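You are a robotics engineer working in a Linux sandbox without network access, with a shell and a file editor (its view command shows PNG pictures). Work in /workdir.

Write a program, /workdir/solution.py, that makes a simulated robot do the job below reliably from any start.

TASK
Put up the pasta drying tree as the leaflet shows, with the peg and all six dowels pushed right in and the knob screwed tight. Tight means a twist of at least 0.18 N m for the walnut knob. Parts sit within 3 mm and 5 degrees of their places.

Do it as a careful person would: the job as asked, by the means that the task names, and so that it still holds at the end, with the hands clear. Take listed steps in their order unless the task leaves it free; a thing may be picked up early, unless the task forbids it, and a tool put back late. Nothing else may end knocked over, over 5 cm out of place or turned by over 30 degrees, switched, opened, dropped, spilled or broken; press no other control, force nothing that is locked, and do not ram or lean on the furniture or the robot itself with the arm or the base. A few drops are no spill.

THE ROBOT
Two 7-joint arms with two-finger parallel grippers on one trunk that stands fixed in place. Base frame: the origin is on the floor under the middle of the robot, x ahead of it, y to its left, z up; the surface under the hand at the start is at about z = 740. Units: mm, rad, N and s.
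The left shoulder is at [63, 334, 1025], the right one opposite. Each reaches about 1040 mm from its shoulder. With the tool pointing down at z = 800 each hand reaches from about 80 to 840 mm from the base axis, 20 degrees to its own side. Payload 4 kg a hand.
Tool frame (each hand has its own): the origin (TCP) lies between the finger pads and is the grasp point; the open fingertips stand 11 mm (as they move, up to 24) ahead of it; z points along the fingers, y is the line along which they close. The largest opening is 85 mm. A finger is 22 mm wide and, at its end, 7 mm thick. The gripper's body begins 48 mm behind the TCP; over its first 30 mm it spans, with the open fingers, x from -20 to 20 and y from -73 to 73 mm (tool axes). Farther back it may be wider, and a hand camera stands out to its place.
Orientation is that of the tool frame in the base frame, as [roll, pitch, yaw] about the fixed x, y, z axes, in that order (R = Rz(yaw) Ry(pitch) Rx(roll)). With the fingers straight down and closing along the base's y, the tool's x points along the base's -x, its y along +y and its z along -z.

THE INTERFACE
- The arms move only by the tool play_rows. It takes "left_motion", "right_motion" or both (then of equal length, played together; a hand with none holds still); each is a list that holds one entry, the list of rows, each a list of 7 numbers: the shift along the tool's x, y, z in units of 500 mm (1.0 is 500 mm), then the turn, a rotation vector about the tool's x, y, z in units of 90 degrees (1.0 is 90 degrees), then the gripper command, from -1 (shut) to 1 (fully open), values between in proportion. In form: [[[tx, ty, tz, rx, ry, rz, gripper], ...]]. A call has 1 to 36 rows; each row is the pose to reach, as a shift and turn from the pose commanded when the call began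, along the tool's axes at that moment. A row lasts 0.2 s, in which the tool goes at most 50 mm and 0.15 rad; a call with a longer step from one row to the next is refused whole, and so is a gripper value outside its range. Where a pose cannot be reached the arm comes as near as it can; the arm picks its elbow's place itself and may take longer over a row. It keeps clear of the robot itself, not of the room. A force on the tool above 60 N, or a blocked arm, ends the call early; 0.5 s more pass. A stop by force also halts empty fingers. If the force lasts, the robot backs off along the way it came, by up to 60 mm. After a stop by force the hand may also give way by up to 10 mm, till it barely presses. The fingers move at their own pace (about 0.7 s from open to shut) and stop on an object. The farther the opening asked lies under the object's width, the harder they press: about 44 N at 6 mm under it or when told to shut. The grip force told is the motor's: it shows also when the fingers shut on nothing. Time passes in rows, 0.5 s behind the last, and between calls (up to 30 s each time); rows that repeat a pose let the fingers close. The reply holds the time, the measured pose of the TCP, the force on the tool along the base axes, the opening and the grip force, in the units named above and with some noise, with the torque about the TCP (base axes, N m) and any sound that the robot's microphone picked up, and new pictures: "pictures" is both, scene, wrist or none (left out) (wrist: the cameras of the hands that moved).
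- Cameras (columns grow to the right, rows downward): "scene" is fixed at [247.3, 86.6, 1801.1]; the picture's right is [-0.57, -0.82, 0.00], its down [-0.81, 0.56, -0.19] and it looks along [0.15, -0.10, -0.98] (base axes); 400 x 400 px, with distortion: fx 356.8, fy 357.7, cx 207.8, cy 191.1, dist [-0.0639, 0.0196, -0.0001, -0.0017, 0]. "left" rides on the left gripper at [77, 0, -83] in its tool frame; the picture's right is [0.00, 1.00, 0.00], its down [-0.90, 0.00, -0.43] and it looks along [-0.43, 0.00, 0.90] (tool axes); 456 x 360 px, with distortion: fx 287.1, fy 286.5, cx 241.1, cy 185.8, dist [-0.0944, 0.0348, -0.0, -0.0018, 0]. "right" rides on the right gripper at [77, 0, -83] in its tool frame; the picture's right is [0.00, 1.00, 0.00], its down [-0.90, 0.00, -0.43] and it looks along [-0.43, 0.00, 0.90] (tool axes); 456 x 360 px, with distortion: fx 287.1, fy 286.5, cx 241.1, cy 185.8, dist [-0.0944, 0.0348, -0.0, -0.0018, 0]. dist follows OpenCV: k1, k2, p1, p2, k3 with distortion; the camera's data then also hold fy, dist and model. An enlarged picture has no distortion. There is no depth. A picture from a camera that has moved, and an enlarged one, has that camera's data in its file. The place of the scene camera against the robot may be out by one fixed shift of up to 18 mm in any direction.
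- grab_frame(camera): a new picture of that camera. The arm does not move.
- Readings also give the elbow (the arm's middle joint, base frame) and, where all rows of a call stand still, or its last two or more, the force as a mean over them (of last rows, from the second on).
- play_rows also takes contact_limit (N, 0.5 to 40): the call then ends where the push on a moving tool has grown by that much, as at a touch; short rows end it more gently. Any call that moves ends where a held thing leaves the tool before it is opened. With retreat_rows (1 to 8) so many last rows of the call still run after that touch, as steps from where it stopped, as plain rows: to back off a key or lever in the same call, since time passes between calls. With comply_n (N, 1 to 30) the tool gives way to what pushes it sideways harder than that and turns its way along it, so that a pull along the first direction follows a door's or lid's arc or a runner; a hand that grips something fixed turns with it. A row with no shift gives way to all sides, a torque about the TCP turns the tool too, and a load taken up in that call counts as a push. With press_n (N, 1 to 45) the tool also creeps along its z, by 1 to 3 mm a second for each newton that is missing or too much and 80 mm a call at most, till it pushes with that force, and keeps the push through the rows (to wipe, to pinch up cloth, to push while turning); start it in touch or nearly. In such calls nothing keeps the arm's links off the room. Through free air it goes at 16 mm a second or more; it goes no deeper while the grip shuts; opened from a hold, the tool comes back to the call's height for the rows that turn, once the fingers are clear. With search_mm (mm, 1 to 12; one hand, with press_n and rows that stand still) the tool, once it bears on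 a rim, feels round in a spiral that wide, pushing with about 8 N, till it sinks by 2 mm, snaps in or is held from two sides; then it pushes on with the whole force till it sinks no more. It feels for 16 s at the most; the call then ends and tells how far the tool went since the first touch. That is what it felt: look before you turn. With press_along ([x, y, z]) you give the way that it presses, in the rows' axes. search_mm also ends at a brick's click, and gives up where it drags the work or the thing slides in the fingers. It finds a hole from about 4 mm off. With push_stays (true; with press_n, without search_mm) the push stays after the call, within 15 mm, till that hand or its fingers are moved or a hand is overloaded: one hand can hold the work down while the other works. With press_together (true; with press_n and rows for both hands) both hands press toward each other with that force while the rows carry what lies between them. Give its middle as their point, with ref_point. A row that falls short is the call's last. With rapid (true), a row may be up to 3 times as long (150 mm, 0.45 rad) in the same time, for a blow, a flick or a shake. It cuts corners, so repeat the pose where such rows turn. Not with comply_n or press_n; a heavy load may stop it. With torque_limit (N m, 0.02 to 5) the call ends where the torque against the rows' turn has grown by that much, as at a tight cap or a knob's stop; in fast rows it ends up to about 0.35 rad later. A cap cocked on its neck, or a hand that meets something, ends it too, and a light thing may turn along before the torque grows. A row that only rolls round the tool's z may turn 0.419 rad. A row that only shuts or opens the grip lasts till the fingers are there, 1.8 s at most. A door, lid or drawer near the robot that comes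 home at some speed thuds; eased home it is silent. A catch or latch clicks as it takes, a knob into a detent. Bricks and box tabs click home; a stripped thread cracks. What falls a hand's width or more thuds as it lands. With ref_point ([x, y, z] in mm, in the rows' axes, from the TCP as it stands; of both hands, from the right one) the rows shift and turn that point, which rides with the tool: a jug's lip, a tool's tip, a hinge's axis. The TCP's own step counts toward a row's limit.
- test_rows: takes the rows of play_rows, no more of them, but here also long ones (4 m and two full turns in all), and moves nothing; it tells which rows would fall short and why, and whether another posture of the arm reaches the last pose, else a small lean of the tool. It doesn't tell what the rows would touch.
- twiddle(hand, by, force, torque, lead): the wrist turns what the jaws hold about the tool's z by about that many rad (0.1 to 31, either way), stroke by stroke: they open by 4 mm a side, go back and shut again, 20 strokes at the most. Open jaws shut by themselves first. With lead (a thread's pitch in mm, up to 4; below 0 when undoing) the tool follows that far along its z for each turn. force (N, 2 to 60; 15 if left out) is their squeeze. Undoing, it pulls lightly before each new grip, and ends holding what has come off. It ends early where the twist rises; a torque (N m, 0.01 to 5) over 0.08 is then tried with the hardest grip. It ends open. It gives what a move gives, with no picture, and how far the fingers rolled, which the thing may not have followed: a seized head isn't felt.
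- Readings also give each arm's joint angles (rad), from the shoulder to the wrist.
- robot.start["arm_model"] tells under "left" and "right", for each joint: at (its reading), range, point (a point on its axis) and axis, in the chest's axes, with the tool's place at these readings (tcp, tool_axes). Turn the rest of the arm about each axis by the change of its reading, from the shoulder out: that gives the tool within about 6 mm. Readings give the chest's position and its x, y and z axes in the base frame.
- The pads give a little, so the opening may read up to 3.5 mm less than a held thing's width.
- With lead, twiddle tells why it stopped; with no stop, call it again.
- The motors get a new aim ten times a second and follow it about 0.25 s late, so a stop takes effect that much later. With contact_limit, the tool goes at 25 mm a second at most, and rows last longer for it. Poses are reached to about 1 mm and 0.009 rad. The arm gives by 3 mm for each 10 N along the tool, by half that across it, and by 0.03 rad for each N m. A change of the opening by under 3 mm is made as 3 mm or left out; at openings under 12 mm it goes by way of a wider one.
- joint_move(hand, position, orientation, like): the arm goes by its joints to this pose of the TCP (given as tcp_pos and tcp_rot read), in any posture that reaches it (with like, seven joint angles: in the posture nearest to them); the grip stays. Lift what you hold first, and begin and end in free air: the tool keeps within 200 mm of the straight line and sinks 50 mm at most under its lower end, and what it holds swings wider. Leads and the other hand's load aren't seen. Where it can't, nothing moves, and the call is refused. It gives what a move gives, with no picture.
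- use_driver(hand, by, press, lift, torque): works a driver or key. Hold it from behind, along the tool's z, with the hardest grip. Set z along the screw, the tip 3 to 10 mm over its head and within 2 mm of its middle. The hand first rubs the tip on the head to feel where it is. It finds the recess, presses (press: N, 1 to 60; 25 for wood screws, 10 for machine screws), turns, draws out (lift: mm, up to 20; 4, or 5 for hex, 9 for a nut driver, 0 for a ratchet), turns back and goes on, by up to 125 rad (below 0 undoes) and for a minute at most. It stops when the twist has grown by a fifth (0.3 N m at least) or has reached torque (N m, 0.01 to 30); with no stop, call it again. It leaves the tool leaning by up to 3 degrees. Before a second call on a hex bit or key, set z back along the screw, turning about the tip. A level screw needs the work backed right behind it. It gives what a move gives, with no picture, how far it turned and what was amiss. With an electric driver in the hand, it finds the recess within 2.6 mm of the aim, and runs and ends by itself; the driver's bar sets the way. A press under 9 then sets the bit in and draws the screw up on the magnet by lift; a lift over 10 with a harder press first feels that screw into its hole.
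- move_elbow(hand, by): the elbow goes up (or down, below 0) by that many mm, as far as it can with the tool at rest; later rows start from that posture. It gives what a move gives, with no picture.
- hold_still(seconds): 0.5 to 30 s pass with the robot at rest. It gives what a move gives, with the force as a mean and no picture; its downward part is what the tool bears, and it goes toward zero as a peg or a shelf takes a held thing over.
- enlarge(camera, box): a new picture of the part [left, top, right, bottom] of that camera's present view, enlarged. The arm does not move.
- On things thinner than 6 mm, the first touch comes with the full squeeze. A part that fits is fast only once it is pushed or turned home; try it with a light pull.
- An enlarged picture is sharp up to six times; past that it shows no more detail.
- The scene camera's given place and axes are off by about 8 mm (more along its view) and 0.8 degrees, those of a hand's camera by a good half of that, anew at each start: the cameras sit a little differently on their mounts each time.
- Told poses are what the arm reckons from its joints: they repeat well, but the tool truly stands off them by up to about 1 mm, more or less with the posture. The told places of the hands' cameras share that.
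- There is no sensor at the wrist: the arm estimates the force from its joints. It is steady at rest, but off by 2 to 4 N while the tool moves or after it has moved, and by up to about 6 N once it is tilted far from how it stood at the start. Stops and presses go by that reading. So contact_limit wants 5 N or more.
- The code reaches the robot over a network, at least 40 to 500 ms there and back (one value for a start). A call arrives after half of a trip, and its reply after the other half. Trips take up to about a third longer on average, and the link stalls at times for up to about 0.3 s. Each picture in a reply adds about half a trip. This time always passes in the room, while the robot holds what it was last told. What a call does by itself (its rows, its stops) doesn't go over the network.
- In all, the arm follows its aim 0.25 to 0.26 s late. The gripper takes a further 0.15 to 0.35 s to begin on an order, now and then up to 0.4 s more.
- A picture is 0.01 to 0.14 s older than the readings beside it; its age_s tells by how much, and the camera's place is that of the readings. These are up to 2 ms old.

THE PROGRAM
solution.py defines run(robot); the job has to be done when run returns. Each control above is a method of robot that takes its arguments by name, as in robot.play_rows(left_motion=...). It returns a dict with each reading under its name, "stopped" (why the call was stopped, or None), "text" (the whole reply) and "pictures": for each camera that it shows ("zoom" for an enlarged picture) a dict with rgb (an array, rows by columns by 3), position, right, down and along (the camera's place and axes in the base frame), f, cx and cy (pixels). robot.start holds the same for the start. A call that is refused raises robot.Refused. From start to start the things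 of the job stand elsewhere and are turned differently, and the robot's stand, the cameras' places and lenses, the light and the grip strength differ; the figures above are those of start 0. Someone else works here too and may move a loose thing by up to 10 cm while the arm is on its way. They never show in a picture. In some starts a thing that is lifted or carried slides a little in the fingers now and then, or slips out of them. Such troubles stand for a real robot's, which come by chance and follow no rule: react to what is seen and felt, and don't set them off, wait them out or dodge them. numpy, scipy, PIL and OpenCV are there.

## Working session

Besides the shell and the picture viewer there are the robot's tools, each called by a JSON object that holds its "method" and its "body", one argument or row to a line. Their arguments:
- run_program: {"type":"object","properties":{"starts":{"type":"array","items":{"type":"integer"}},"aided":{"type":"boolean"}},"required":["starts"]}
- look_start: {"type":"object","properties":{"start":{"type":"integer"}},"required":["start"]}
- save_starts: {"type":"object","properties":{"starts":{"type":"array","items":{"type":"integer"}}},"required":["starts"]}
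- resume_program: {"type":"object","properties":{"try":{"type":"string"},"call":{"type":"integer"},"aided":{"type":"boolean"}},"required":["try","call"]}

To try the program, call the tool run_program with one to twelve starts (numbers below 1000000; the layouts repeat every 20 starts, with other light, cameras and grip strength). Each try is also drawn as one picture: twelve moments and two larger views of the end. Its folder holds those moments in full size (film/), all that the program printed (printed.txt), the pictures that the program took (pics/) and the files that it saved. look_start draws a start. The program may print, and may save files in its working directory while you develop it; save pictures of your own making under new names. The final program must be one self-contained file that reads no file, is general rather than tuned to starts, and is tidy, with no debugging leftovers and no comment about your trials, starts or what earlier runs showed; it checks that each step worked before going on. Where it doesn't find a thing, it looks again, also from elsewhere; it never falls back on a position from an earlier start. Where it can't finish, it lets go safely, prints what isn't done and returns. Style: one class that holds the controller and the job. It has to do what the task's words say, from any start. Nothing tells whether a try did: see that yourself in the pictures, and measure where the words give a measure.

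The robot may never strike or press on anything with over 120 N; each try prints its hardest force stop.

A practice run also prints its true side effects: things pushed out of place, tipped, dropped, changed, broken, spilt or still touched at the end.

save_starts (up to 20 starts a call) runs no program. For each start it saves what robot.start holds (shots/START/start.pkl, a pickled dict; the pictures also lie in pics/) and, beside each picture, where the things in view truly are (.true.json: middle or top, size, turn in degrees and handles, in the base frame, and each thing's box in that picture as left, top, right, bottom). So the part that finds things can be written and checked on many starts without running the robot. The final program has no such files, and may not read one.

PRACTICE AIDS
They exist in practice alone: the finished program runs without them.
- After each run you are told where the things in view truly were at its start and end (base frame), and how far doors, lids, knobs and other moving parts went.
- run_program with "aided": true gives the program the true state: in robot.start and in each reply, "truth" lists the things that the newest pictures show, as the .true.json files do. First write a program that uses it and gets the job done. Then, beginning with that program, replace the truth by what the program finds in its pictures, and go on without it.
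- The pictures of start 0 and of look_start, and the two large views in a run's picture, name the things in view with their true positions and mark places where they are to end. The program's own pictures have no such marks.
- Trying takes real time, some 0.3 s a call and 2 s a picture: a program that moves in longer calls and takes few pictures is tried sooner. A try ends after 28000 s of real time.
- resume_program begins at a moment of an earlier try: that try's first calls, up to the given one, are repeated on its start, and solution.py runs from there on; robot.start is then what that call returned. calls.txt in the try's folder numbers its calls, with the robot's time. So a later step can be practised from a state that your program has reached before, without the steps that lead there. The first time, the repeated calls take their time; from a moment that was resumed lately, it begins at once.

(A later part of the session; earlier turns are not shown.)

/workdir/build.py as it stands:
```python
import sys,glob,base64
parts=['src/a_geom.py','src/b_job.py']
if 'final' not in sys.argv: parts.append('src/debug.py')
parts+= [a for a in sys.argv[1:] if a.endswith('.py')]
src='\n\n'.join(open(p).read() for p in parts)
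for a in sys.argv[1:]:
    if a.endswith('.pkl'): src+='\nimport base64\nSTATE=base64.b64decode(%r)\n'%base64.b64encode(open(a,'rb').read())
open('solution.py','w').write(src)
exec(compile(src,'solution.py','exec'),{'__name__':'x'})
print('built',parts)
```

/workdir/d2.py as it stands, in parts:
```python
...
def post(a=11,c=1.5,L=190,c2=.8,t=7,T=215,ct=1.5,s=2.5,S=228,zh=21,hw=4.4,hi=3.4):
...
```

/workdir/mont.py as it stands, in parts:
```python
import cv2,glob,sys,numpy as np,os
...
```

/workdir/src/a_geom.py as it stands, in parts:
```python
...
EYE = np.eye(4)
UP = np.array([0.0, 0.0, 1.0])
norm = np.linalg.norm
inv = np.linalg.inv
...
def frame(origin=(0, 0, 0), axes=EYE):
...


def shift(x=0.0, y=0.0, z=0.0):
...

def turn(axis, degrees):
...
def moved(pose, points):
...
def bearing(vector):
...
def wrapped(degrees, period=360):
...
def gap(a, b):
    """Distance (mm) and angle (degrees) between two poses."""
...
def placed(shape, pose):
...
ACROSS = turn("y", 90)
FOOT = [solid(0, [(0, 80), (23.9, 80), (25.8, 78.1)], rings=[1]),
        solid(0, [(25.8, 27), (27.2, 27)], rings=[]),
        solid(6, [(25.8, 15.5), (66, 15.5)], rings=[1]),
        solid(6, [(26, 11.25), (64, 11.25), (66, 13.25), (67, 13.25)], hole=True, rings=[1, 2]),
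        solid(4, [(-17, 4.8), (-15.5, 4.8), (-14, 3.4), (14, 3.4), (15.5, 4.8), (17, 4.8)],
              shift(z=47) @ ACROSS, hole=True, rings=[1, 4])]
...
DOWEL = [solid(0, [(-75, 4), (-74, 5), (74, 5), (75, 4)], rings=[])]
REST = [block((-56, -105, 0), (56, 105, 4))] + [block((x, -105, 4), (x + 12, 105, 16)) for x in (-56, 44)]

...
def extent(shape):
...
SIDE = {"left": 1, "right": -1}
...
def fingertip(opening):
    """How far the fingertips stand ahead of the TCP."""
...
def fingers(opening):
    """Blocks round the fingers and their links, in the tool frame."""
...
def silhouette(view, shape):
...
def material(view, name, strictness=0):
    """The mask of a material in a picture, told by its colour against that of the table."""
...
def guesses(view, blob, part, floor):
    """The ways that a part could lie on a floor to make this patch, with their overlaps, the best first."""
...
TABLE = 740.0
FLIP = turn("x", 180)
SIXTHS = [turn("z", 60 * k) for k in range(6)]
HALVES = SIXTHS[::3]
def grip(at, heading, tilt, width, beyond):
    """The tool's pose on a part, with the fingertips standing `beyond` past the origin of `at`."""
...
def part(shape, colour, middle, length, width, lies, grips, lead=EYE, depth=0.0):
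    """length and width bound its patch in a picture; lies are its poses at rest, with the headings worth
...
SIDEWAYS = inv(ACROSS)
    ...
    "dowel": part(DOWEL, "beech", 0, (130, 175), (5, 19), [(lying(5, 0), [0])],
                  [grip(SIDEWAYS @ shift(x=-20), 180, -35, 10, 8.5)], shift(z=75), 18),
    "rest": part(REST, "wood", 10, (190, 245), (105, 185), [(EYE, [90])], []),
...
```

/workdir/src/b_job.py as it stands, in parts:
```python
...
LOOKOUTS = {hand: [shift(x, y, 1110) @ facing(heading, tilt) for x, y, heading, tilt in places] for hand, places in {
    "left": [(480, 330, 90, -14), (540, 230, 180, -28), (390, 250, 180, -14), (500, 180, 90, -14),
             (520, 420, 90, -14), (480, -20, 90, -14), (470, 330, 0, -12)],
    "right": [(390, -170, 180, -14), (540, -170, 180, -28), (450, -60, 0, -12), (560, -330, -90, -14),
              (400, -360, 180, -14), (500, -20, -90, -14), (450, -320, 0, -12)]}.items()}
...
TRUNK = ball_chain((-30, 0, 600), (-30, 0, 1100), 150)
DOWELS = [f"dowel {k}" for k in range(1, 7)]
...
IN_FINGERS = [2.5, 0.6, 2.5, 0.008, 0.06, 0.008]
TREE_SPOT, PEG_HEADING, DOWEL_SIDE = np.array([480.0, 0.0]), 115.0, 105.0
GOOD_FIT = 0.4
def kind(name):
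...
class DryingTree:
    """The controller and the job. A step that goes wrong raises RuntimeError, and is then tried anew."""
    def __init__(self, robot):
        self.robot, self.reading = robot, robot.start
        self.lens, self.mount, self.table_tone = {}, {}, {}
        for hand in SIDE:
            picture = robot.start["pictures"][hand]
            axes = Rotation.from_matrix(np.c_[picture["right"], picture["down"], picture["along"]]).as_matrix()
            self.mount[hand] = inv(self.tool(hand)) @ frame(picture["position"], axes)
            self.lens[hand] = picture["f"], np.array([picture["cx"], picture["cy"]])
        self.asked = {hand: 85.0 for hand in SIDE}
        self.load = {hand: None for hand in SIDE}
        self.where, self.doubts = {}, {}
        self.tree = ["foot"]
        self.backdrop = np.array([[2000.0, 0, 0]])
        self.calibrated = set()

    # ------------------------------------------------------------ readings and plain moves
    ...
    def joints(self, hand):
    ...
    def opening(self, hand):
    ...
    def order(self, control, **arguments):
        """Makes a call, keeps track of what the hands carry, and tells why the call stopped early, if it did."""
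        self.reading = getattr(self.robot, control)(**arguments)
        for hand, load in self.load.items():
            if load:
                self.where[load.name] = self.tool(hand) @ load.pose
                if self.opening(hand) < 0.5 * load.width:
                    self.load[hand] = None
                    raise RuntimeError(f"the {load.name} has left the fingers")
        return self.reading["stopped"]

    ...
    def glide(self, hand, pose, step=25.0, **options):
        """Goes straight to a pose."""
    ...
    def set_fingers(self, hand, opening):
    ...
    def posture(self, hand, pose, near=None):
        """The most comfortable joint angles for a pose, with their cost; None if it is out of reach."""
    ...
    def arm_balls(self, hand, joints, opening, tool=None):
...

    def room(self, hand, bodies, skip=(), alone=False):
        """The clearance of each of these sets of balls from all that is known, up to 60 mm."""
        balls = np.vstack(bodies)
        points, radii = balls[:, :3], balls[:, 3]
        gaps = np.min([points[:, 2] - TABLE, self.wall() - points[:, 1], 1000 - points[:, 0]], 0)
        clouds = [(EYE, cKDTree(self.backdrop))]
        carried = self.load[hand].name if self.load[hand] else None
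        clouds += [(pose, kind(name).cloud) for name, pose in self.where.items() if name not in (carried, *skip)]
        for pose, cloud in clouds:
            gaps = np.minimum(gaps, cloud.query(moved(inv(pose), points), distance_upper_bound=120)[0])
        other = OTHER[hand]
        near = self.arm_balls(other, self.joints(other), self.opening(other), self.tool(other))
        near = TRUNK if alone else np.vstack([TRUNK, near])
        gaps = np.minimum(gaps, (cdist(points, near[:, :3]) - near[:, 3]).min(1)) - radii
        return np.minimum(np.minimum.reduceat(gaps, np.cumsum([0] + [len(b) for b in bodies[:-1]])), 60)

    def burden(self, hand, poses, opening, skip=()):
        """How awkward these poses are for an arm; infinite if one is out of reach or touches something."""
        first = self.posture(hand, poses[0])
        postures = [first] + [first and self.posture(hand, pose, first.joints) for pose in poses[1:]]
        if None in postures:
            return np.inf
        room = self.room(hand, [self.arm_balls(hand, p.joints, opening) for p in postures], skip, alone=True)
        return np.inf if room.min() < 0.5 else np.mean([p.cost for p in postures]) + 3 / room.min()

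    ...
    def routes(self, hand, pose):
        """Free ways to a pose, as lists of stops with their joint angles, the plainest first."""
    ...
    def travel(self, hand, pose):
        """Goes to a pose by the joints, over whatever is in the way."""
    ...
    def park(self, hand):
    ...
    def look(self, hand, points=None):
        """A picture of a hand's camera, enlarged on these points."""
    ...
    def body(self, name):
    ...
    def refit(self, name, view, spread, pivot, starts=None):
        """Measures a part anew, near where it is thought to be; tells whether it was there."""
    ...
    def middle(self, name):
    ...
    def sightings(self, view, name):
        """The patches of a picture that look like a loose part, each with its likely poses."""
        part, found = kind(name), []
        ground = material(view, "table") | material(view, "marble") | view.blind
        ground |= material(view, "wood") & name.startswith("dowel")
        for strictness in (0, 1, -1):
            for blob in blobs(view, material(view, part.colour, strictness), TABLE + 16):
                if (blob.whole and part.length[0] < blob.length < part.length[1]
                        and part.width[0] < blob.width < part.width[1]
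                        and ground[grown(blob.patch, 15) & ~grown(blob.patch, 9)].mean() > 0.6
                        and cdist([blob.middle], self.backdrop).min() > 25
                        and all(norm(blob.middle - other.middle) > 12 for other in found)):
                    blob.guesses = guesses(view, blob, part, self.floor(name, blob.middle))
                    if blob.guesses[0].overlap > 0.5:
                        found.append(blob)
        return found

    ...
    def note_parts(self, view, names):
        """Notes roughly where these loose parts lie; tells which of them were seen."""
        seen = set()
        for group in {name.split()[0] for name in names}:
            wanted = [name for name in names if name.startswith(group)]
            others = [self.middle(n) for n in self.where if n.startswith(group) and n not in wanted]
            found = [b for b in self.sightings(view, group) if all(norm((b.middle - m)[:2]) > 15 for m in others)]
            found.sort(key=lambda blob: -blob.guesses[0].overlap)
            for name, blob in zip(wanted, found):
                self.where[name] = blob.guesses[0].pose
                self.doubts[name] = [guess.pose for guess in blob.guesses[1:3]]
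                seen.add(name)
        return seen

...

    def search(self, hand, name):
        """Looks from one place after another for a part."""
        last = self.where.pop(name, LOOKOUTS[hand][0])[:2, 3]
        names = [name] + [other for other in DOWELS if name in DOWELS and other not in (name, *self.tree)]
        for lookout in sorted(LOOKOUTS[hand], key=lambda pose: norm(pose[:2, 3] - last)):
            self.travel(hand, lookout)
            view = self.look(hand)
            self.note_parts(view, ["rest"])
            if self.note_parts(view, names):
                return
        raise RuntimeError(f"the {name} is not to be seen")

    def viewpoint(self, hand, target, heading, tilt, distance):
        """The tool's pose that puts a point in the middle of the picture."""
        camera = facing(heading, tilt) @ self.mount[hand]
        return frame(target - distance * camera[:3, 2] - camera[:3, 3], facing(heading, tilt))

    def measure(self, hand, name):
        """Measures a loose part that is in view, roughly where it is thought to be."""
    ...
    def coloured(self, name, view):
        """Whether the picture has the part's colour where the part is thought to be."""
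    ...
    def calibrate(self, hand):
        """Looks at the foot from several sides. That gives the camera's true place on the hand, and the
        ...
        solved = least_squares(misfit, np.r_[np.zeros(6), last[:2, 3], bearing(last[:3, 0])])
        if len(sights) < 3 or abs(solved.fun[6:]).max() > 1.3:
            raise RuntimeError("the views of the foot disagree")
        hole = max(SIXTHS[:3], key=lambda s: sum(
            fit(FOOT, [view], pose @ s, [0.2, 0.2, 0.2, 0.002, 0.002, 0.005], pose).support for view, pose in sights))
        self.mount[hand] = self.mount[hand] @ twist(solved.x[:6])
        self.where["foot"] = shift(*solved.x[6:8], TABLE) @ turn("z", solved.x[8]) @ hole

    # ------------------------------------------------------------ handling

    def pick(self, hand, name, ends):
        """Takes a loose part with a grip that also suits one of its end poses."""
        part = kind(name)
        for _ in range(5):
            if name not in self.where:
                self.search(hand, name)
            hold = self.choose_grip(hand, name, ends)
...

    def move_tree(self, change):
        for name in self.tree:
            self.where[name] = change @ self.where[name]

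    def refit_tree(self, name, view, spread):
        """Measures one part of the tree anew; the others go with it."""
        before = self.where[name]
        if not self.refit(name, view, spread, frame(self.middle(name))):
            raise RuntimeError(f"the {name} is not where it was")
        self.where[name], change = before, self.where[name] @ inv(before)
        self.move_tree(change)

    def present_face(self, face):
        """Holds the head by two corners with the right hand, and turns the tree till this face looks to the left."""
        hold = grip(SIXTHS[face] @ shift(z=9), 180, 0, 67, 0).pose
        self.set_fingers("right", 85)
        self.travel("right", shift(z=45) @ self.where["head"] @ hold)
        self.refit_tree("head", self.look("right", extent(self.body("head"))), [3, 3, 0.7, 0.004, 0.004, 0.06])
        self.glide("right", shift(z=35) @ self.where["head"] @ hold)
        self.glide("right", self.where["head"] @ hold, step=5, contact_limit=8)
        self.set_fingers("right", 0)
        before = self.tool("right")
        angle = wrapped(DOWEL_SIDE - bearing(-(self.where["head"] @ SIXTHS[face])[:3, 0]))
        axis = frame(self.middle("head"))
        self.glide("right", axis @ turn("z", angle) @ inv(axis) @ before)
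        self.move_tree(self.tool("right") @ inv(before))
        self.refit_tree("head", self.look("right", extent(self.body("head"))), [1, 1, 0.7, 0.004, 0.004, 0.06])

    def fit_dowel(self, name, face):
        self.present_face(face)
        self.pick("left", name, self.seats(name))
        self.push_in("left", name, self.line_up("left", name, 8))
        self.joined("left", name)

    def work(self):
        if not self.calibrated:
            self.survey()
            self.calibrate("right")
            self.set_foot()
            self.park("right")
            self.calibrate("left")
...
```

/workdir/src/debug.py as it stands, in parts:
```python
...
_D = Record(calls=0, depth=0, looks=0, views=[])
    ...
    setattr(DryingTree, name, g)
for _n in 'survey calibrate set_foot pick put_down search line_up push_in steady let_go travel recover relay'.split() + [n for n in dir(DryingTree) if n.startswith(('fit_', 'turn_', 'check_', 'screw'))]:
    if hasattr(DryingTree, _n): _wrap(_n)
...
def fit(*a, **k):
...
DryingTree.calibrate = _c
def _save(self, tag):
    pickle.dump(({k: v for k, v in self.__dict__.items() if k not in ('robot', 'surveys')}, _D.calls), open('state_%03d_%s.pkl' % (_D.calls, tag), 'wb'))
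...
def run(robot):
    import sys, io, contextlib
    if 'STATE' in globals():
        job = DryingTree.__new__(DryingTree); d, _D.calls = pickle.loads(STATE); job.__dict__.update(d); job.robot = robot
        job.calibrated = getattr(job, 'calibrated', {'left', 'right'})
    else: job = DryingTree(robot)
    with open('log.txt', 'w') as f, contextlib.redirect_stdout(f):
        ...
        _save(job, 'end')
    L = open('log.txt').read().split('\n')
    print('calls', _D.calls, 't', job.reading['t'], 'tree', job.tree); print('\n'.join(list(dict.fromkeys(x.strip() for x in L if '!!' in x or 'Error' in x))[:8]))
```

```bash
cd /workdir && python3 - <<'E'
a=open('src/a_geom.py').read(); b=open('src/b_job.py').read()
a=a.replace("[grip(SIDEWAYS @ shift(x=-20), 180, -35, 10, 8.5)], shift(z=75), 18)","[grip(SIDEWAYS @ shift(x=x), 180, tilt, 10, 8.5) for x, tilt in ((-19, -40), (-21, -35))],\n                  shift(z=75), 19)")
a=a.replace("(x + 12, 105, 16))","(x + 12, 105, 21))")
b=b.replace("def room(self, hand, bodies, skip=(), alone=False):","def room(self, hand, bodies, skip=()):")
b=b.replace('''        near = self.arm_balls(other, self.joints(other), self.opening(other), self.tool(other))
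        near = TRUNK if alone else np.vstack([TRUNK, near])
''','''        near = np.vstack([TRUNK, self.arm_balls(other, self.joints(other), self.opening(other), self.tool(other))])
''')
b=b.replace("for p in postures], skip, alone=True)","for p in postures], skip)")
b=b.replace('''        self.calibrated = set()
''','''        self.way_out = {}
        self.upset = False
''')
b=b.replace('''                    self.load[hand] = None
                    raise''','''                    self.load[hand] = None
                    del self.where[load.name]
                    raise''')
b=b.replace('''        ground |= material(view, "wood") & name.startswith("dowel")
''','''        ground |= material(view, "wood") & name.startswith("dowel")
        tree = silhouette(view, [s for n in self.tree if name != "foot" and n != "foot" for s in self.body(n)])
''')
b=b.replace('''                        and cdist([blob.middle], self.backdrop).min() > 25
''','''                        and cdist([blob.middle], self.backdrop).min() > 25 and tree[blob.patch].mean() < 0.3
''')
b=b.replace('''            others = [self.middle(n) for n in self.where if n.startswith(group) and n not in wanted]
''','''            others = [self.middle(n) for n in self.where if n.startswith(group) and n not in wanted + self.tree]
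''')
i=b.index('    def search('); k=b.index('    def viewpoint')
b=b[:i]+'''    def tour(self, hand, near):
        """Pictures from one lookout after another, beginning near a point."""
        for lookout in sorted(LOOKOUTS[hand], key=lambda pose: norm(pose[:2, 3] - near[:2])):
            if next(self.routes(hand, lookout), None):
                self.travel(hand, lookout)
                yield self.look(hand)

    def search(self, hand, name):
        """Looks from one place after another for a loose part."""
        near = self.where.get(name, self.where.get("rest", EYE) if name in DOWELS else LOOKOUTS[hand][0])[:3, 3]
        names = [name] + [other for other in DOWELS if name in DOWELS and other not in (name, *self.tree)]
        self.set_fingers(hand, 85)
        for view in self.tour(hand, near):
            self.note_parts(view, ["rest"])
            if self.sightings(view, name):
                self.where = {n: pose for n, pose in self.where.items() if n not in names}
                self.note_parts(view, names)
                return
        raise RuntimeError(f"the {name} is not to be seen")

'''+b[k:]
i=b.index('    # ------------------------------------------------------------ handling')
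b=b[:i]+'''    def move_tree(self, change):
        for name in self.tree:
            self.where[name] = change @ self.where[name]

    def refit_tree(self, name, view, spread, pivot):
        """Measures one part of the tree anew; the others go with it."""
        before = self.where[name]
        if not self.refit(name, view, spread, frame(pivot)):
            raise RuntimeError(f"the {name} is not where it was")
        self.where[name], change = before, self.where[name] @ inv(before)
        self.move_tree(change)

    def find_tree(self):
        """Measures the tree anew, wherever it stands and however it is turned."""
        self.set_fingers("right", 85)
        for view in self.tour("right", self.middle("foot")):
            for blob in self.sightings(view, "foot"):
                self.move_tree(frame(blob.guesses[0].pose[:3, 3] - self.where["foot"][:3, 3]))
            poses = [self.viewpoint("right", self.middle("foot") + 25 * UP, heading, tilt, 260)
                     for heading in range(0, 360, 30) for tilt in (0, 15)]
            self.travel("right", min(poses, key=lambda pose: self.burden("right", [pose], 85)))
            view, before = self.look("right", extent(self.body("foot"))), self.where["foot"]
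            shape = [s for name in self.tree for s in placed(self.body(name), inv(before))]
            pose = fit(FOOT[:1], [view], before, [8, 8, 1, 0.004, 0.004, 0.001], before).pose
            found = max((fit(shape, [view], pose @ turn("z", angle), [1, 1, 0.7, 0.003, 0.003, 0.1], pose)
                         for angle in range(0, 360, 15)),
                        key=lambda result: result.support - gap(result.pose, before)[1] / 100)
            if found.score > GOOD_FIT:
                self.move_tree(shift(*found.pose[:2, 3], TABLE) @ turn("z", bearing(found.pose[:3, 0])) @ inv(before))
                return
        raise RuntimeError("the foot is not to be seen")

    # ------------------------------------------------------------ handling

    def pick(self, hand, name, ends):
        """Takes a loose part with a grip that also suits one of its end poses."""
        for _ in range(5):
            if name not in self.where:
                self.search(hand, name)
            hold = self.choose_grip(hand, name, ends)
            self.set_fingers(hand, hold.opening)
            self.travel(hand, shift(z=60) @ self.where[name] @ hold.pose)
            if not self.measure(hand, name):
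                self.search(hand, name)
                continue
            hold = self.choose_grip(hand, name, ends, near=self.tool(hand))
            if gap(self.tool(hand), self.where[name] @ hold.pose)[1] < 25 and self.take(hand, name, hold):
                return
        raise RuntimeError(f"the {name} could not be taken")

    def take(self, hand, name, hold):
        """Comes down on a part, makes sure that it is still there, grips it and lifts it; tells whether that worked."""
        goal = self.where[name] @ hold.pose
        self.asked[hand], self.way_out[hand] = hold.opening, shift(z=45) @ goal
        self.glide(hand, shift(z=45) @ goal)
        self.glide(hand, goal, step=5, contact_limit=8)
        if gap(self.tool(hand), goal)[0] < 4:
            view = self.look(hand, extent(self.body(name)))
            if (self.refit(name, view, [1, 1, 0.7, 0.004, 0.004, 0.015], frame(self.middle(name)))
                    and self.coloured(name, view)):
                origin = self.where[name]
                if gap(self.tool(hand), origin @ hold.pose)[0] > 0.8:
                    self.glide(hand, origin @ hold.pose)
                self.set_fingers(hand, 0)
                if -4.5 < self.opening(hand) - hold.width < 2:
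                    self.load[hand] = Record(name=name, pose=inv(self.tool(hand)) @ origin, width=hold.width,
                                             origin=origin)
                else:
                    self.set_fingers(hand, hold.opening)
        self.glide(hand, shift(z=30 if self.load[hand] else 60) @ self.tool(hand))
        del self.way_out[hand]
        return self.load[hand] is not None

    def choose_grip(self, hand, name, ends, near=None):
        options = []
        for twin in [EYE, FLIP] if name in DOWELS else [EYE]:
            pose = self.where[name] @ twin
            for hold in kind(name).grips:
                tool = pose @ hold.pose
                if abs(tool[2, 1]) < 0.15 and tool[2, 2] < -0.5:
                    cost = min(self.burden(hand, [end @ hold.pose], hold.width, [name, *self.tree]) for end in ends)
                    cost += 0 if near is None else gap(tool, near)[1] / 30
                    for play in (20, 11):
                        options.append((cost + self.burden(hand, [tool, shift(z=60) @ tool], hold.width + play, [name])
                                        + 6 / play, pose, Record(**vars(hold), opening=hold.width + play)))
        cost, pose, hold = min(options, key=lambda option: option[0], default=(np.inf, None, None))
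        if cost == np.inf:
            raise RuntimeError(f"there is no way to grip the {name}")
        self.where[name] = pose
        return hold

    def regard(self, hand, view):
        """Measures how the held part sits in the fingers."""
        load = self.load[hand]
        pivot = view.tool @ shift(z=fingertip(load.width) - 10)
        if not (self.refit(load.name, view, IN_FINGERS, pivot)
                or self.refit(load.name, view, 4 * np.array(IN_FINGERS), pivot)):
            raise RuntimeError(f"the {load.name} is not to be seen in the fingers")
        load.pose = inv(view.tool) @ self.where[load.name]

    def let_go(self, hand):
        """Opens the fingers and draws them back."""
        width, self.load[hand] = self.opening(hand), None
        self.way_out[hand] = self.tool(hand) @ shift(z=-45)
        self.set_fingers(hand, width + 16)
        self.glide(hand, self.way_out.pop(hand))

    def put_down(self, hand, pose):
        goal = pose @ inv(self.load[hand].pose)
        if gap(self.tool(hand), shift(z=25) @ goal)[0] > 8 or self.posture(hand, goal) is None:
            self.travel(hand, shift(z=25) @ goal)
        self.glide(hand, shift(z=12) @ goal)
        self.glide(hand, shift(z=-0.5) @ goal, step=3, contact_limit=10)
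        self.let_go(hand)

    def hold_tree(self, hand, pose, width):
        """Comes along the fingers to this pose on the tree and grips it."""
        self.way_out[hand] = pose @ shift(z=-45)
        self.glide(hand, pose @ shift(z=-35))
        self.glide(hand, pose, step=5, contact_limit=8)
        if gap(self.tool(hand), pose)[0] < 4:
            self.set_fingers(hand, 0)
        if not -4.5 < self.opening(hand) - width < 2.5:
            raise RuntimeError(f"the {hand} hand has no hold on the tree")

    def free_hands(self):
        """Takes the hands out of the work, puts back what they carry, and parks them."""
        for hand in SIDE:
            if hand in self.way_out:
                if not self.load[hand]:
                    self.set_fingers(hand, self.opening(hand) + 16)
                self.glide(hand, self.way_out.pop(hand), step=5, contact_limit=25)
        for hand in SIDE:
            if self.load[hand]:
                self.put_down(hand, self.load[hand].origin)
            self.park(hand)

    # ------------------------------------------------------------ joining

    def mouths(self, name):
        """The frames of the holes that a part may go into, on its host; z is the way in."""
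        if name == "post":
            return "foot", [half @ shift(z=66) @ FLIP for half in HALVES]
        if name == "peg":
            return "foot", [half @ shift(-15.5, 0, 47) @ ACROSS for half in HALVES]
        if name == "head":
            return "post", [sixth @ shift(z=215.5) @ FLIP for sixth in SIXTHS]
        if name == "knob":
            return "head", [sixth @ shift(z=38) @ FLIP for sixth in SIXTHS]
        faces = [sixth @ shift(-29, 0, 13) @ ACROSS for sixth in SIXTHS]
        return "head", [min(faces, key=lambda f: abs(wrapped(bearing(-(self.where["head"] @ f)[:3, 2]) - DOWEL_SIDE)))]

    def seats(self, name):
        host, mouths = self.mouths(name)
        return [self.where[host] @ mouth @ shift(z=kind(name).depth) @ inv(kind(name).lead) for mouth in mouths]

    def hole(self, joint):
        return self.where[joint.host] @ joint.mouth

    def depth(self, joint):
        return (inv(self.hole(joint)) @ self.where[joint.name] @ kind(joint.name).lead)[2, 3]

    def inserted(self, joint, depth):
        """The tool's pose that holds the part in line with its hole, at this depth."""
        return self.hole(joint) @ shift(z=depth) @ inv(self.load[joint.hand].pose @ kind(joint.name).lead)

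    def watch(self, joint, back):
        """Measures the held part and its hole in one picture, which reaches so far back from the mouth."""
        hole = self.hole(joint)
        view = self.look(joint.hand, moved(hole, [(x, y, z) for x in (-24, 24) for y in (-24, 24) for z in (-back, 30)]))
        self.regard(joint.hand, view)
        self.refit_tree(joint.host, view, [1.5, 1.5, 1, 0.006, 0.006, 0.03], hole[:3, 3])

    def line_up(self, hand, name, standoff, aside=0.0):
        """Takes a part and holds it in line with its hole, looking at both from a little aside."""
        self.pick(hand, name, self.seats(name))
        host, mouths = self.mouths(name)
        joint = min((Record(hand=hand, name=name, host=host, mouth=mouth) for mouth in mouths), key=lambda j: self.burden(
            hand, [self.inserted(j, -standoff), self.inserted(j, kind(name).depth)], self.load[hand].width, self.tree))
        self.travel(hand, self.inserted(joint, -standoff - 15) @ shift(x=-aside))
        for _ in range(4):
            self.glide(hand, self.inserted(joint, -standoff) @ shift(x=-aside))
            self.watch(joint, standoff + 40)
            distance, angle = gap(self.tool(hand), self.inserted(joint, -standoff) @ shift(x=-aside))
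            if distance < 3 and angle < 2:
                self.glide(hand, self.inserted(joint, -standoff))
                self.way_out[hand] = self.inserted(joint, -standoff - 15)
                return joint
        raise RuntimeError(f"the {name} does not come in line")

    def press(self, joint, force, rows=np.zeros((4, 6))):
        way = self.tool(joint.hand)[:3, :3].T @ self.hole(joint)[:3, 2]
        self.play(joint.hand, rows, press_n=force, press_along=way.tolist())

    def push_in(self, joint, forces):
        """Pushes the held part into its hole, harder and harder, till it is seen to be home."""
        home = kind(joint.name).depth
        self.glide(joint.hand, self.inserted(joint, home + 2), step=3, contact_limit=forces[0] + 4)
        for force in forces:
            self.press(joint, force)
            self.watch(joint, 50)
            if self.depth(joint) > home - 0.8 or self.depth(joint) < 4:
                break
        depth = self.depth(joint)
        self.press(joint, 1, np.zeros((8, 6)))
        if depth < home - 1.5:
            raise RuntimeError(f"the {joint.name} does not go right in")
        self.joined(joint)
        self.let_go(joint.hand)

    def joined(self, joint):
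        self.load[joint.hand] = None
        self.where[joint.name] = self.hole(joint) @ shift(z=kind(joint.name).depth) @ inv(kind(joint.name).lead)
        self.tree.append(joint.name)

    def squeeze(self, force):
        """Presses the hands towards each other."""
        rows = [[[0] * 6 + [-1]] * 6]
        if self.order("play_rows", left_motion=rows, right_motion=rows, press_n=force, press_together=True,
                      ref_point=[0, 0, 0]):
            raise RuntimeError(f"the hands were stopped: {self.reading['stopped']}")

    def squeeze_in(self, joint, depth, force, limit):
        """Presses a dowel, now so deep, into the held head till it sinks no more or the force is at its limit."""
        def span():
            return (self.tool("right") - self.tool("left"))[:3, 3] @ self.hole(joint)[:3, 2]

        home, start, before = kind(joint.name).depth, span() + depth, self.tool("right")
        for _ in range(14):
            self.squeeze(force)
            last, depth = depth, start - span()
            if depth > home + 6 or last > home + 0.5 and depth - last < 1.5:
                break
            if depth - last < 1 or depth > home + 0.5:
                if force >= limit:
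                    break
                force = min(force + 3, limit)
        self.squeeze(1)
        self.move_tree(frame((self.tool("right") - before)[:3, 3] * [1, 1, 0]))

    def dowel_depth(self, joint):
        """Measures how deep a dowel sits, from where its outer end and the head are in one picture."""
        view = self.look("left", np.vstack([extent(self.body(name)) for name in (joint.name, "head")]))
        self.refit_tree("head", view, [2, 2, 0.7, 0.006, 0.006, 0.02], self.middle("head"))
        starts = [self.hole(joint) @ shift(z=depth - 75) for depth in (19, 13, 7)]
        if not self.refit(joint.name, view, [0.15, 0.15, 3, 0.02, 0.02, 0.001], self.hole(joint), starts):
            raise RuntimeError(f"the {joint.name} is not to be seen in the head")
        return self.depth(joint)

    def push_by_end(self, joint):
        """Pushes a dowel that sits in its hole further in, with the shut fingers against its end."""
        hole, end = self.hole(joint), moved(self.where[joint.name], [0, 0, -75])
        sag, heading = hole[2, 3] - end[2], bearing(hole[:3, 2])
        touch = grip(frame(end - 11 * hole[:3, 2]), heading, 0, 0, 9).pose
        back, on = frame(-15 * hole[:3, 2]), frame(5 * hole[:3, 2])
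        self.set_fingers("left", 0)
        self.travel("left", back @ touch)
        self.way_out["left"] = back @ touch
        self.glide("left", on @ touch, step=2, contact_limit=6)
        self.press(joint, 5, np.outer([0.25, 0.5, 0.75, 1, 1], [0, 0, -sag, 0, 0, 0]))
        self.squeeze_in(joint, self.depth(joint), 21, 42)
        self.glide("left", back @ self.tool("left"))
        del self.way_out["left"]

    # ------------------------------------------------------------ the steps

    def set_foot(self):
        """Sets the foot where both hands can work on it, with its cross hole towards the right hand."""
        here = self.where["foot"]
        spots = TREE_SPOT + np.mgrid[-60:180:15, -120:121:15].reshape(2, -1).T
        spots = np.vstack([here[:2, 3], spots])
        others = np.vstack([moved(pose, kind(n).skin) for n, pose in self.where.items() if n != "foot"])
        clear = cdist(spots, others[:, :2]).min(1) - 80
        behind = cdist(np.c_[spots, 0 * clear + TABLE + 229], self.backdrop).min(1)
        cost = (np.clip(norm(spots - TREE_SPOT, axis=1) - 50, 0, None) + 0.2 * norm(spots - here[:2, 3], axis=1)
                + 3 * np.clip(45 - clear, 0, None) + 3 * np.clip(210 - behind, 0, None) + 1e3 * (clear < 15))
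        cost[0] -= 15
        ends = [shift(*spots[cost.argmin()], TABLE) @ turn("z", PEG_HEADING) @ half for half in HALVES]
        if any(gap(here, end)[0] < 20 and gap(here, end)[1] < 15 for end in ends):
            return
        self.pick("right", "foot", ends)
        tool = inv(self.load["right"].pose)
        self.put_down("right", min(ends, key=lambda end: self.burden("right", [end @ tool], 31)
                                   + gap(end, self.where["foot"])[1] / 200))

    def fit_post(self):
        self.push_in(self.line_up("right", "post", 10), (6, 12, 18))

    def fit_peg(self):
        """Pushes the peg in with the right hand while the left holds the post."""
        side = bearing(self.where["foot"][:3, 0])
        side += 180 * (abs(wrapped(side - PEG_HEADING)) > 90)
        holds = [grip(frame(self.middle("foot") + 79 * UP), side + a, -70, 22, 13).pose for a in (-30, 30)]
        hold = min(holds, key=lambda p: self.burden("left", [p, p @ shift(z=-60)], 40, self.tree))
        self.set_fingers("left", 46)
        self.travel("left", hold @ shift(z=-60))
        hold = inv(self.where["foot"]) @ hold
        view = self.look("left", extent(self.body("foot")))
        self.refit_tree("foot", view, [2, 2, 0.7, 0.004, 0.004, 0.04], self.middle("foot"))
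        self.hold_tree("left", self.where["foot"] @ hold, 22)
        self.push_in(self.line_up("right", "peg", 8), (14, 19, 24, 30, 36))
        self.let_go("left")
        self.park("left")

    def fit_head(self):
        self.push_in(self.line_up("right", "head", 20, 38), (6, 12, 18))

    def fit_knob(self):
        """Sets the knob on the stud and screws it down till the twist has risen well past the one asked."""
        joint = self.line_up("right", "knob", 10, 20)
        self.glide("right", self.inserted(joint, 12), step=2, contact_limit=6)
        if self.depth(joint) < 2:
            raise RuntimeError("the knob does not go on the stud")
        self.press(joint, 2)
        self.joined(joint)
        for _ in range(5):
            stopped = self.order("twiddle", hand="right", by=12, force=15, torque=KNOB_TWIST, lead=1.0)
            if stopped and "torque asked" in stopped:
                break
        else:
            raise RuntimeError("the knob does not come tight")
        self.let_go("right")
        self.refit("knob", self.look("right", extent(self.body("knob") + self.body("head"))),
                   [1, 1, 2, 0.01, 0.01, 0.001], frame(self.middle("knob")))

    def present_face(self):
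        """Holds the head by two corners with the right hand, and turns the tree clockwise till an empty hole
        looks to the left. The turn goes a little too far and back, which centres the post in its socket."""
        def angle(sixth):
            return (DOWEL_SIDE - bearing(-(self.where["head"] @ sixth)[:3, 0]) - 20) % -360 + 20

        taken = [self.middle(name) for name in self.tree if name in DOWELS]
        face = max((s for s in SIXTHS if all(norm(moved(self.where["head"] @ s, [-85, 0, 13]) - m) > 40 for m in taken)),
                   key=angle)
        hold = grip(face @ shift(z=9), 240, 0, 67, 0).pose
        self.set_fingers("right", 85)
        self.travel("right", shift(z=45) @ self.where["head"] @ hold)
        view = self.look("right", extent(self.body("head")))
        self.refit_tree("head", view, [3, 3, 0.7, 0.004, 0.004, 0.06], self.middle("head"))
        self.hold_tree("right", self.where["head"] @ hold, 67)
        before, total = self.tool("right"), -np.radians(angle(face))
        if abs(total) > 0.1:
            rolls = np.r_[np.linspace(0, total + 0.045 * np.sign(total), int(abs(total) / 0.1) + 2)[1:], total, total]
            self.play("right", np.outer(np.insert(rolls, -2, [rolls[-3]] * 2), [0, 0, 0, 0, 0, 1]))
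            self.move_tree(self.tool("right") @ inv(before))
            self.way_out["right"] = self.tool("right") @ shift(z=-45)

    def fit_dowel(self, name):
        """Pushes a dowel in with the left hand while the right holds the head against it."""
        self.present_face()
        joint = self.line_up("left", name, 8)
        self.glide("left", self.inserted(joint, 20), step=2, contact_limit=6)
        if self.depth(joint) < 3:
            raise RuntimeError(f"the {name} does not go into its hole")
        self.squeeze_in(joint, self.depth(joint), 12, 0.6 * self.reading["left_gripper_force"])
        self.joined(joint)
        self.let_go("left")
        viewpoint = self.tool("left")
        for pushes_left in (2, 1, 0):
            if self.dowel_depth(joint) > kind(name).depth - 1:
                break
            if not pushes_left:
                raise RuntimeError(f"the {name} does not go right in")
            self.push_by_end(joint)
            self.set_fingers("left", 26)
            self.travel("left", viewpoint)
        self.glide("left", frame(40 * UP - 90 * self.hole(joint)[:3, 2]) @ viewpoint)
        self.let_go("right")

    def attempt(self, step, *arguments):
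        """Tries a step till it works. After a mishap the hands are freed and the tree is measured anew."""
        for _ in range(4):
            try:
                if self.upset:
                    self.free_hands()
                    if len(self.tree) > 1 or step == self.fit_post:
                        self.find_tree()
                    self.upset = False
                return step(*arguments)
            except (RuntimeError, self.robot.Refused) as mishap:
                print(f"Mishap: {mishap}")
                self.upset = True
        raise RuntimeError("it does not work")

    def prepare_left(self):
        self.park("right")
        self.calibrate("left")
        self.park("left")

    def work(self):
        if len(self.tree) == 1 and "foot" not in self.where:
            self.attempt(self.survey)
            self.attempt(self.calibrate, "right")
            self.attempt(self.set_foot)
            self.attempt(self.prepare_left)
        for name in ("post", "peg", "head", "knob"):
            if name not in self.tree:
                self.attempt(getattr(self, "fit_" + name))
        while loose := [name for name in DOWELS if name not in self.tree]:
            self.attempt(self.fit_dowel, min(loose, key=lambda n: norm(self.middle(n) - self.middle("foot"))
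                                             if n in self.where else np.inf))
        self.free_hands()


def run(robot):
    DryingTree(robot).work()
'''
b=b.replace("TREE_SPOT, PEG_HEADING, DOWEL_SIDE = np.array([480.0, 0.0]), 115.0, 105.0","TREE_SPOT, PEG_HEADING, DOWEL_SIDE = np.array([470.0, -10.0]), 115.0, 105.0\nKNOB_TWIST = 0.27")
open('src/a_geom.py','w').write(a); open('src/b_job.py','w').write(b)
d=open('src/debug.py').read()
d=d.replace("'survey calibrate set_foot pick put_down search line_up push_in steady let_go travel recover relay'","'survey calibrate set_foot pick put_down search line_up push_in hold_tree let_go travel free_hands find_tree relay present_face squeeze_in push_by_end'")
d=d.replace("job.calibrated = getattr(job, 'calibrated', {'left', 'right'})","job.way_out = getattr(job, 'way_out', {}); job.upset = getattr(job, 'upset', False); job.doubts = getattr(job, 'doubts', {})")
d=d.replace("def _save(self, tag):","""_depth = DryingTree.depth
def _d(self, joint):
    d = _depth(self, joint)
    if (_D.calls, d) != getattr(_D, 'last', None): print('  ' * _D.depth + 'depth %s %.1f' % (joint.name, d))
    _D.last = _D.calls, d; return d
DryingTree.depth = _d
_sq = DryingTree.squeeze
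def _s(self, force):
    _sq(self, force); print('  ' * _D.depth + 'squeeze %.0f span %.1f R %s FR %s' % (force, norm((self.tool('right') - self.tool('left'))[:2, 3]), self.tool('right')[:3, 3], self.force('right')))
DryingTree.squeeze = _s
def _save(self, tag):""")
d=d.replace("if '!!' in x or 'Error' in x","if 'Mishap' in x or 'Error' in x or 'Not done' in x")
open('src/debug.py','w').write(d)
E
cat > e3.py <<'E'
def experiment(job):
    job.tree.append('knob'); job.where['knob']=job.where['head']@shift(z=26)
    job.where['peg']=job.where['foot']@job.mouths('peg')[1][0]@shift(z=40)@inv(kind('peg').lead)
    job.where['post']=job.where['foot']@shift(z=26)
    for d in DOWELS: job.where.pop(d,None)
    job.search('left','dowel 1'); job.park('left')
    job.work()
E
python3 build.py e3.py runs/011_start7/state_191_end.pkl
```

```text
built ['src/a_geom.py', 'src/b_job.py', 'src/debug.py', 'e3.py']
```

{"method": "resume_program", "body": {
  "try": "011_start7",
  "call": 191
}}

```text
start 7: the program ran to its end; ended at 857 s after 78 calls; force stops 0; side effects: gk tree head is still touched; picture: runs/018_start7/film.png
truly, at the start (base frame, mm): marble foot middle [507.0, 45.0, 773.0], turned 124.0 degrees; beech post middle [582.0, -229.0, 751.0], turned -18.0 degrees; walnut peg middle [331.0, -193.0, 748.0], turned 178.0 degrees; walnut head middle [393.0, -126.0, 753.0], turned 175.0 degrees; beech dowel middle [601.0, 411.0, 761.0], turned -36.0 degrees; beech dowel middle [581.0, 384.0, 761.0], turned -36.0 degrees; beech dowel middle [561.0, 356.0, 761.0], turned -36.0 degrees; beech dowel middle [541.0, 329.0, 761.0], turned -36.0 degrees; beech dowel middle [521.0, 301.0, 761.0], turned -36.0 degrees; beech dowel middle [501.0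, 274.0, 761.0], turned -36.0 degrees; walnut knob middle [404.0, -261.0, 754.0], turned -126.0 degrees; dowel rest middle [551.0, 342.0, 750.0], turned -126.0 degrees; leaflet middle [827.0, 79.0, 873.0], turned -94.0 degrees
truly, at the end (base frame, mm): marble foot middle [507.0, 49.0, 773.0], turned 16.0 degrees; beech post middle [507.0, 49.0, 880.0], turned -165.0 degrees; walnut peg middle [509.0, 43.0, 787.0], turned 16.0 degrees; walnut head middle [507.0, 49.0, 969.0], turned -165.0 degrees; beech dowel middle [601.0, 411.0, 761.0], turned -36.0 degrees; beech dowel middle [581.0, 384.0, 761.0], turned -36.0 degrees; beech dowel middle [561.0, 356.0, 761.0], turned -36.0 degrees; beech dowel middle [541.0, 329.0, 761.0], turned -36.0 degrees; beech dowel middle [521.0, 301.0, 761.0], turned -36.0 degrees; beech dowel middle [501.0, 274.0, 761.0], turned -36.0 degrees; walnut knob middle [507.0, 49.0, 996.0], turned 104.0 degrees; leaflet middle [827.0, 79.0, 873.0], turned -94.0 degrees; dowel rest middle [551.0, 342.0, 750.0], turned -126.0 degrees
calls 269 t 856.8 tree ['foot', 'post', 'peg', 'head', 'knob']
Mishap: there is no way to grip the dowel 4
Error RuntimeError('it does not work') [('run', 1402), ('experiment', 1415), ('work', 1299), ('attempt', 1282)]
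```

```bash
cd /workdir; cat runs/018_start7/log.txt | grep -v "^ *#[0-9]* [lr] play" | grep -v "> travel" | cut -c1-170 | head -90
```

```text
> search(left, dowel 1) #191
  seen #195 {}
  seen #195 {'dowel 1': [568.0, 361.0, 745.0], 'dowel 2': [527.0, 303.0, 745.0], 'dowel 3': [548.0, 332.0, 745.0], 'dowel 4': [504.0, 276.0, 745.0]}
> fit_dowel(dowel 4) #196
  > present_face() #196
    fit #201 head True score 0.81 at [508.2  49.6 969.4] moved [ 1.1  0.9 -0.1] rot [0.1 0.  0.3]
    > hold_tree(right, [508.2  49.6 983. ], 67) #201
  > line_up(left, dowel 4, 8) #205
    > pick(left, dowel 4, ..) #205
      !! there is no way to grip the dowel 4
    !! there is no way to grip the dowel 4
  !! there is no way to grip the dowel 4
Mishap: there is no way to grip the dowel 4
> free_hands() #205
> find_tree() #209
> fit_dowel(dowel 4) #217
  > present_face() #217
    fit #223 head True score 0.79 at [507.2  49.7 969.2] moved [-1.  -4.3  0.3] rot [ 0.1 -0.2 -1.2]
    > hold_tree(right, [507.2  49.7 982.8], 67) #223
  > line_up(left, dowel 4, 8) #226
    > pick(left, dowel 4, ..) #226
      !! there is no way to grip the dowel 4
    !! there is no way to grip the dowel 4
  !! there is no way to grip the dowel 4
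Mishap: there is no way to grip the dowel 4
> free_hands() #226
> find_tree() #230
> fit_dowel(dowel 4) #238
  > present_face() #238
    fit #244 head True score 0.79 at [507.3  49.6 969.1] moved [-1.  -4.8  0.2] rot [ 0.1 -0.1 -1.2]
    > hold_tree(right, [507.3  49.6 982.7], 67) #244
  > line_up(left, dowel 4, 8) #247
    > pick(left, dowel 4, ..) #247
      !! there is no way to grip the dowel 4
    !! there is no way to grip the dowel 4
  !! there is no way to grip the dowel 4
Mishap: there is no way to grip the dowel 4
> free_hands() #247
> find_tree() #251
> fit_dowel(dowel 4) #260
  > present_face() #260
    fit #266 head True score 0.79 at [507.   49.7 969.2] moved [-1.4 -4.4  0.3] rot [ 0.1 -0.1 -1.2]
    > hold_tree(right, [507.   49.7 982.8], 67) #266
  > line_up(left, dowel 4, 8) #269
    > pick(left, dowel 4, ..) #269
      !! there is no way to grip the dowel 4
    !! there is no way to grip the dowel 4
  !! there is no way to grip the dowel 4
Mishap: there is no way to grip the dowel 4
Error RuntimeError('it does not work') [('run', 1402), ('experiment', 1415), ('work', 1299), ('attempt', 1282)]
```

```bash
cd /workdir && head -5 runs/018_start7/log.txt; ls runs/018_start7/pics | grep png | tail -22 | tr '\n' ' '; python3 mont.py 2 1.5 $(ls runs/018_start7/pics/*.png | awk -F/ '$4+0>230' | head -4)
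```

```text
> search(left, dowel 1) #191
  #192 l play [290.3, 420.0, 1130.1] F[2.3, -1.2, -0.6] T[0.26, 0.22, 0.08] op 85.2/0 
  > travel(left, [ 390.  250. 1110.]) #192
  seen #195 {}
  seen #195 {'dowel 1': [568.0, 361.0, 745.0], 'dowel 2': [527.0, 303.0, 745.0], 'dowel 3': [548.0, 332.0, 745.0], 'dowel 4': [504.0, 276.0, 745.0]}
238_zoom.png 244_zoom.png 257_zoom.png 262_zoom.png 268_zoom.png 280_zoom.png 284_zoom.png 291_zoom.png 302_zoom.png 308_zoom.png 314_zoom.png 
```

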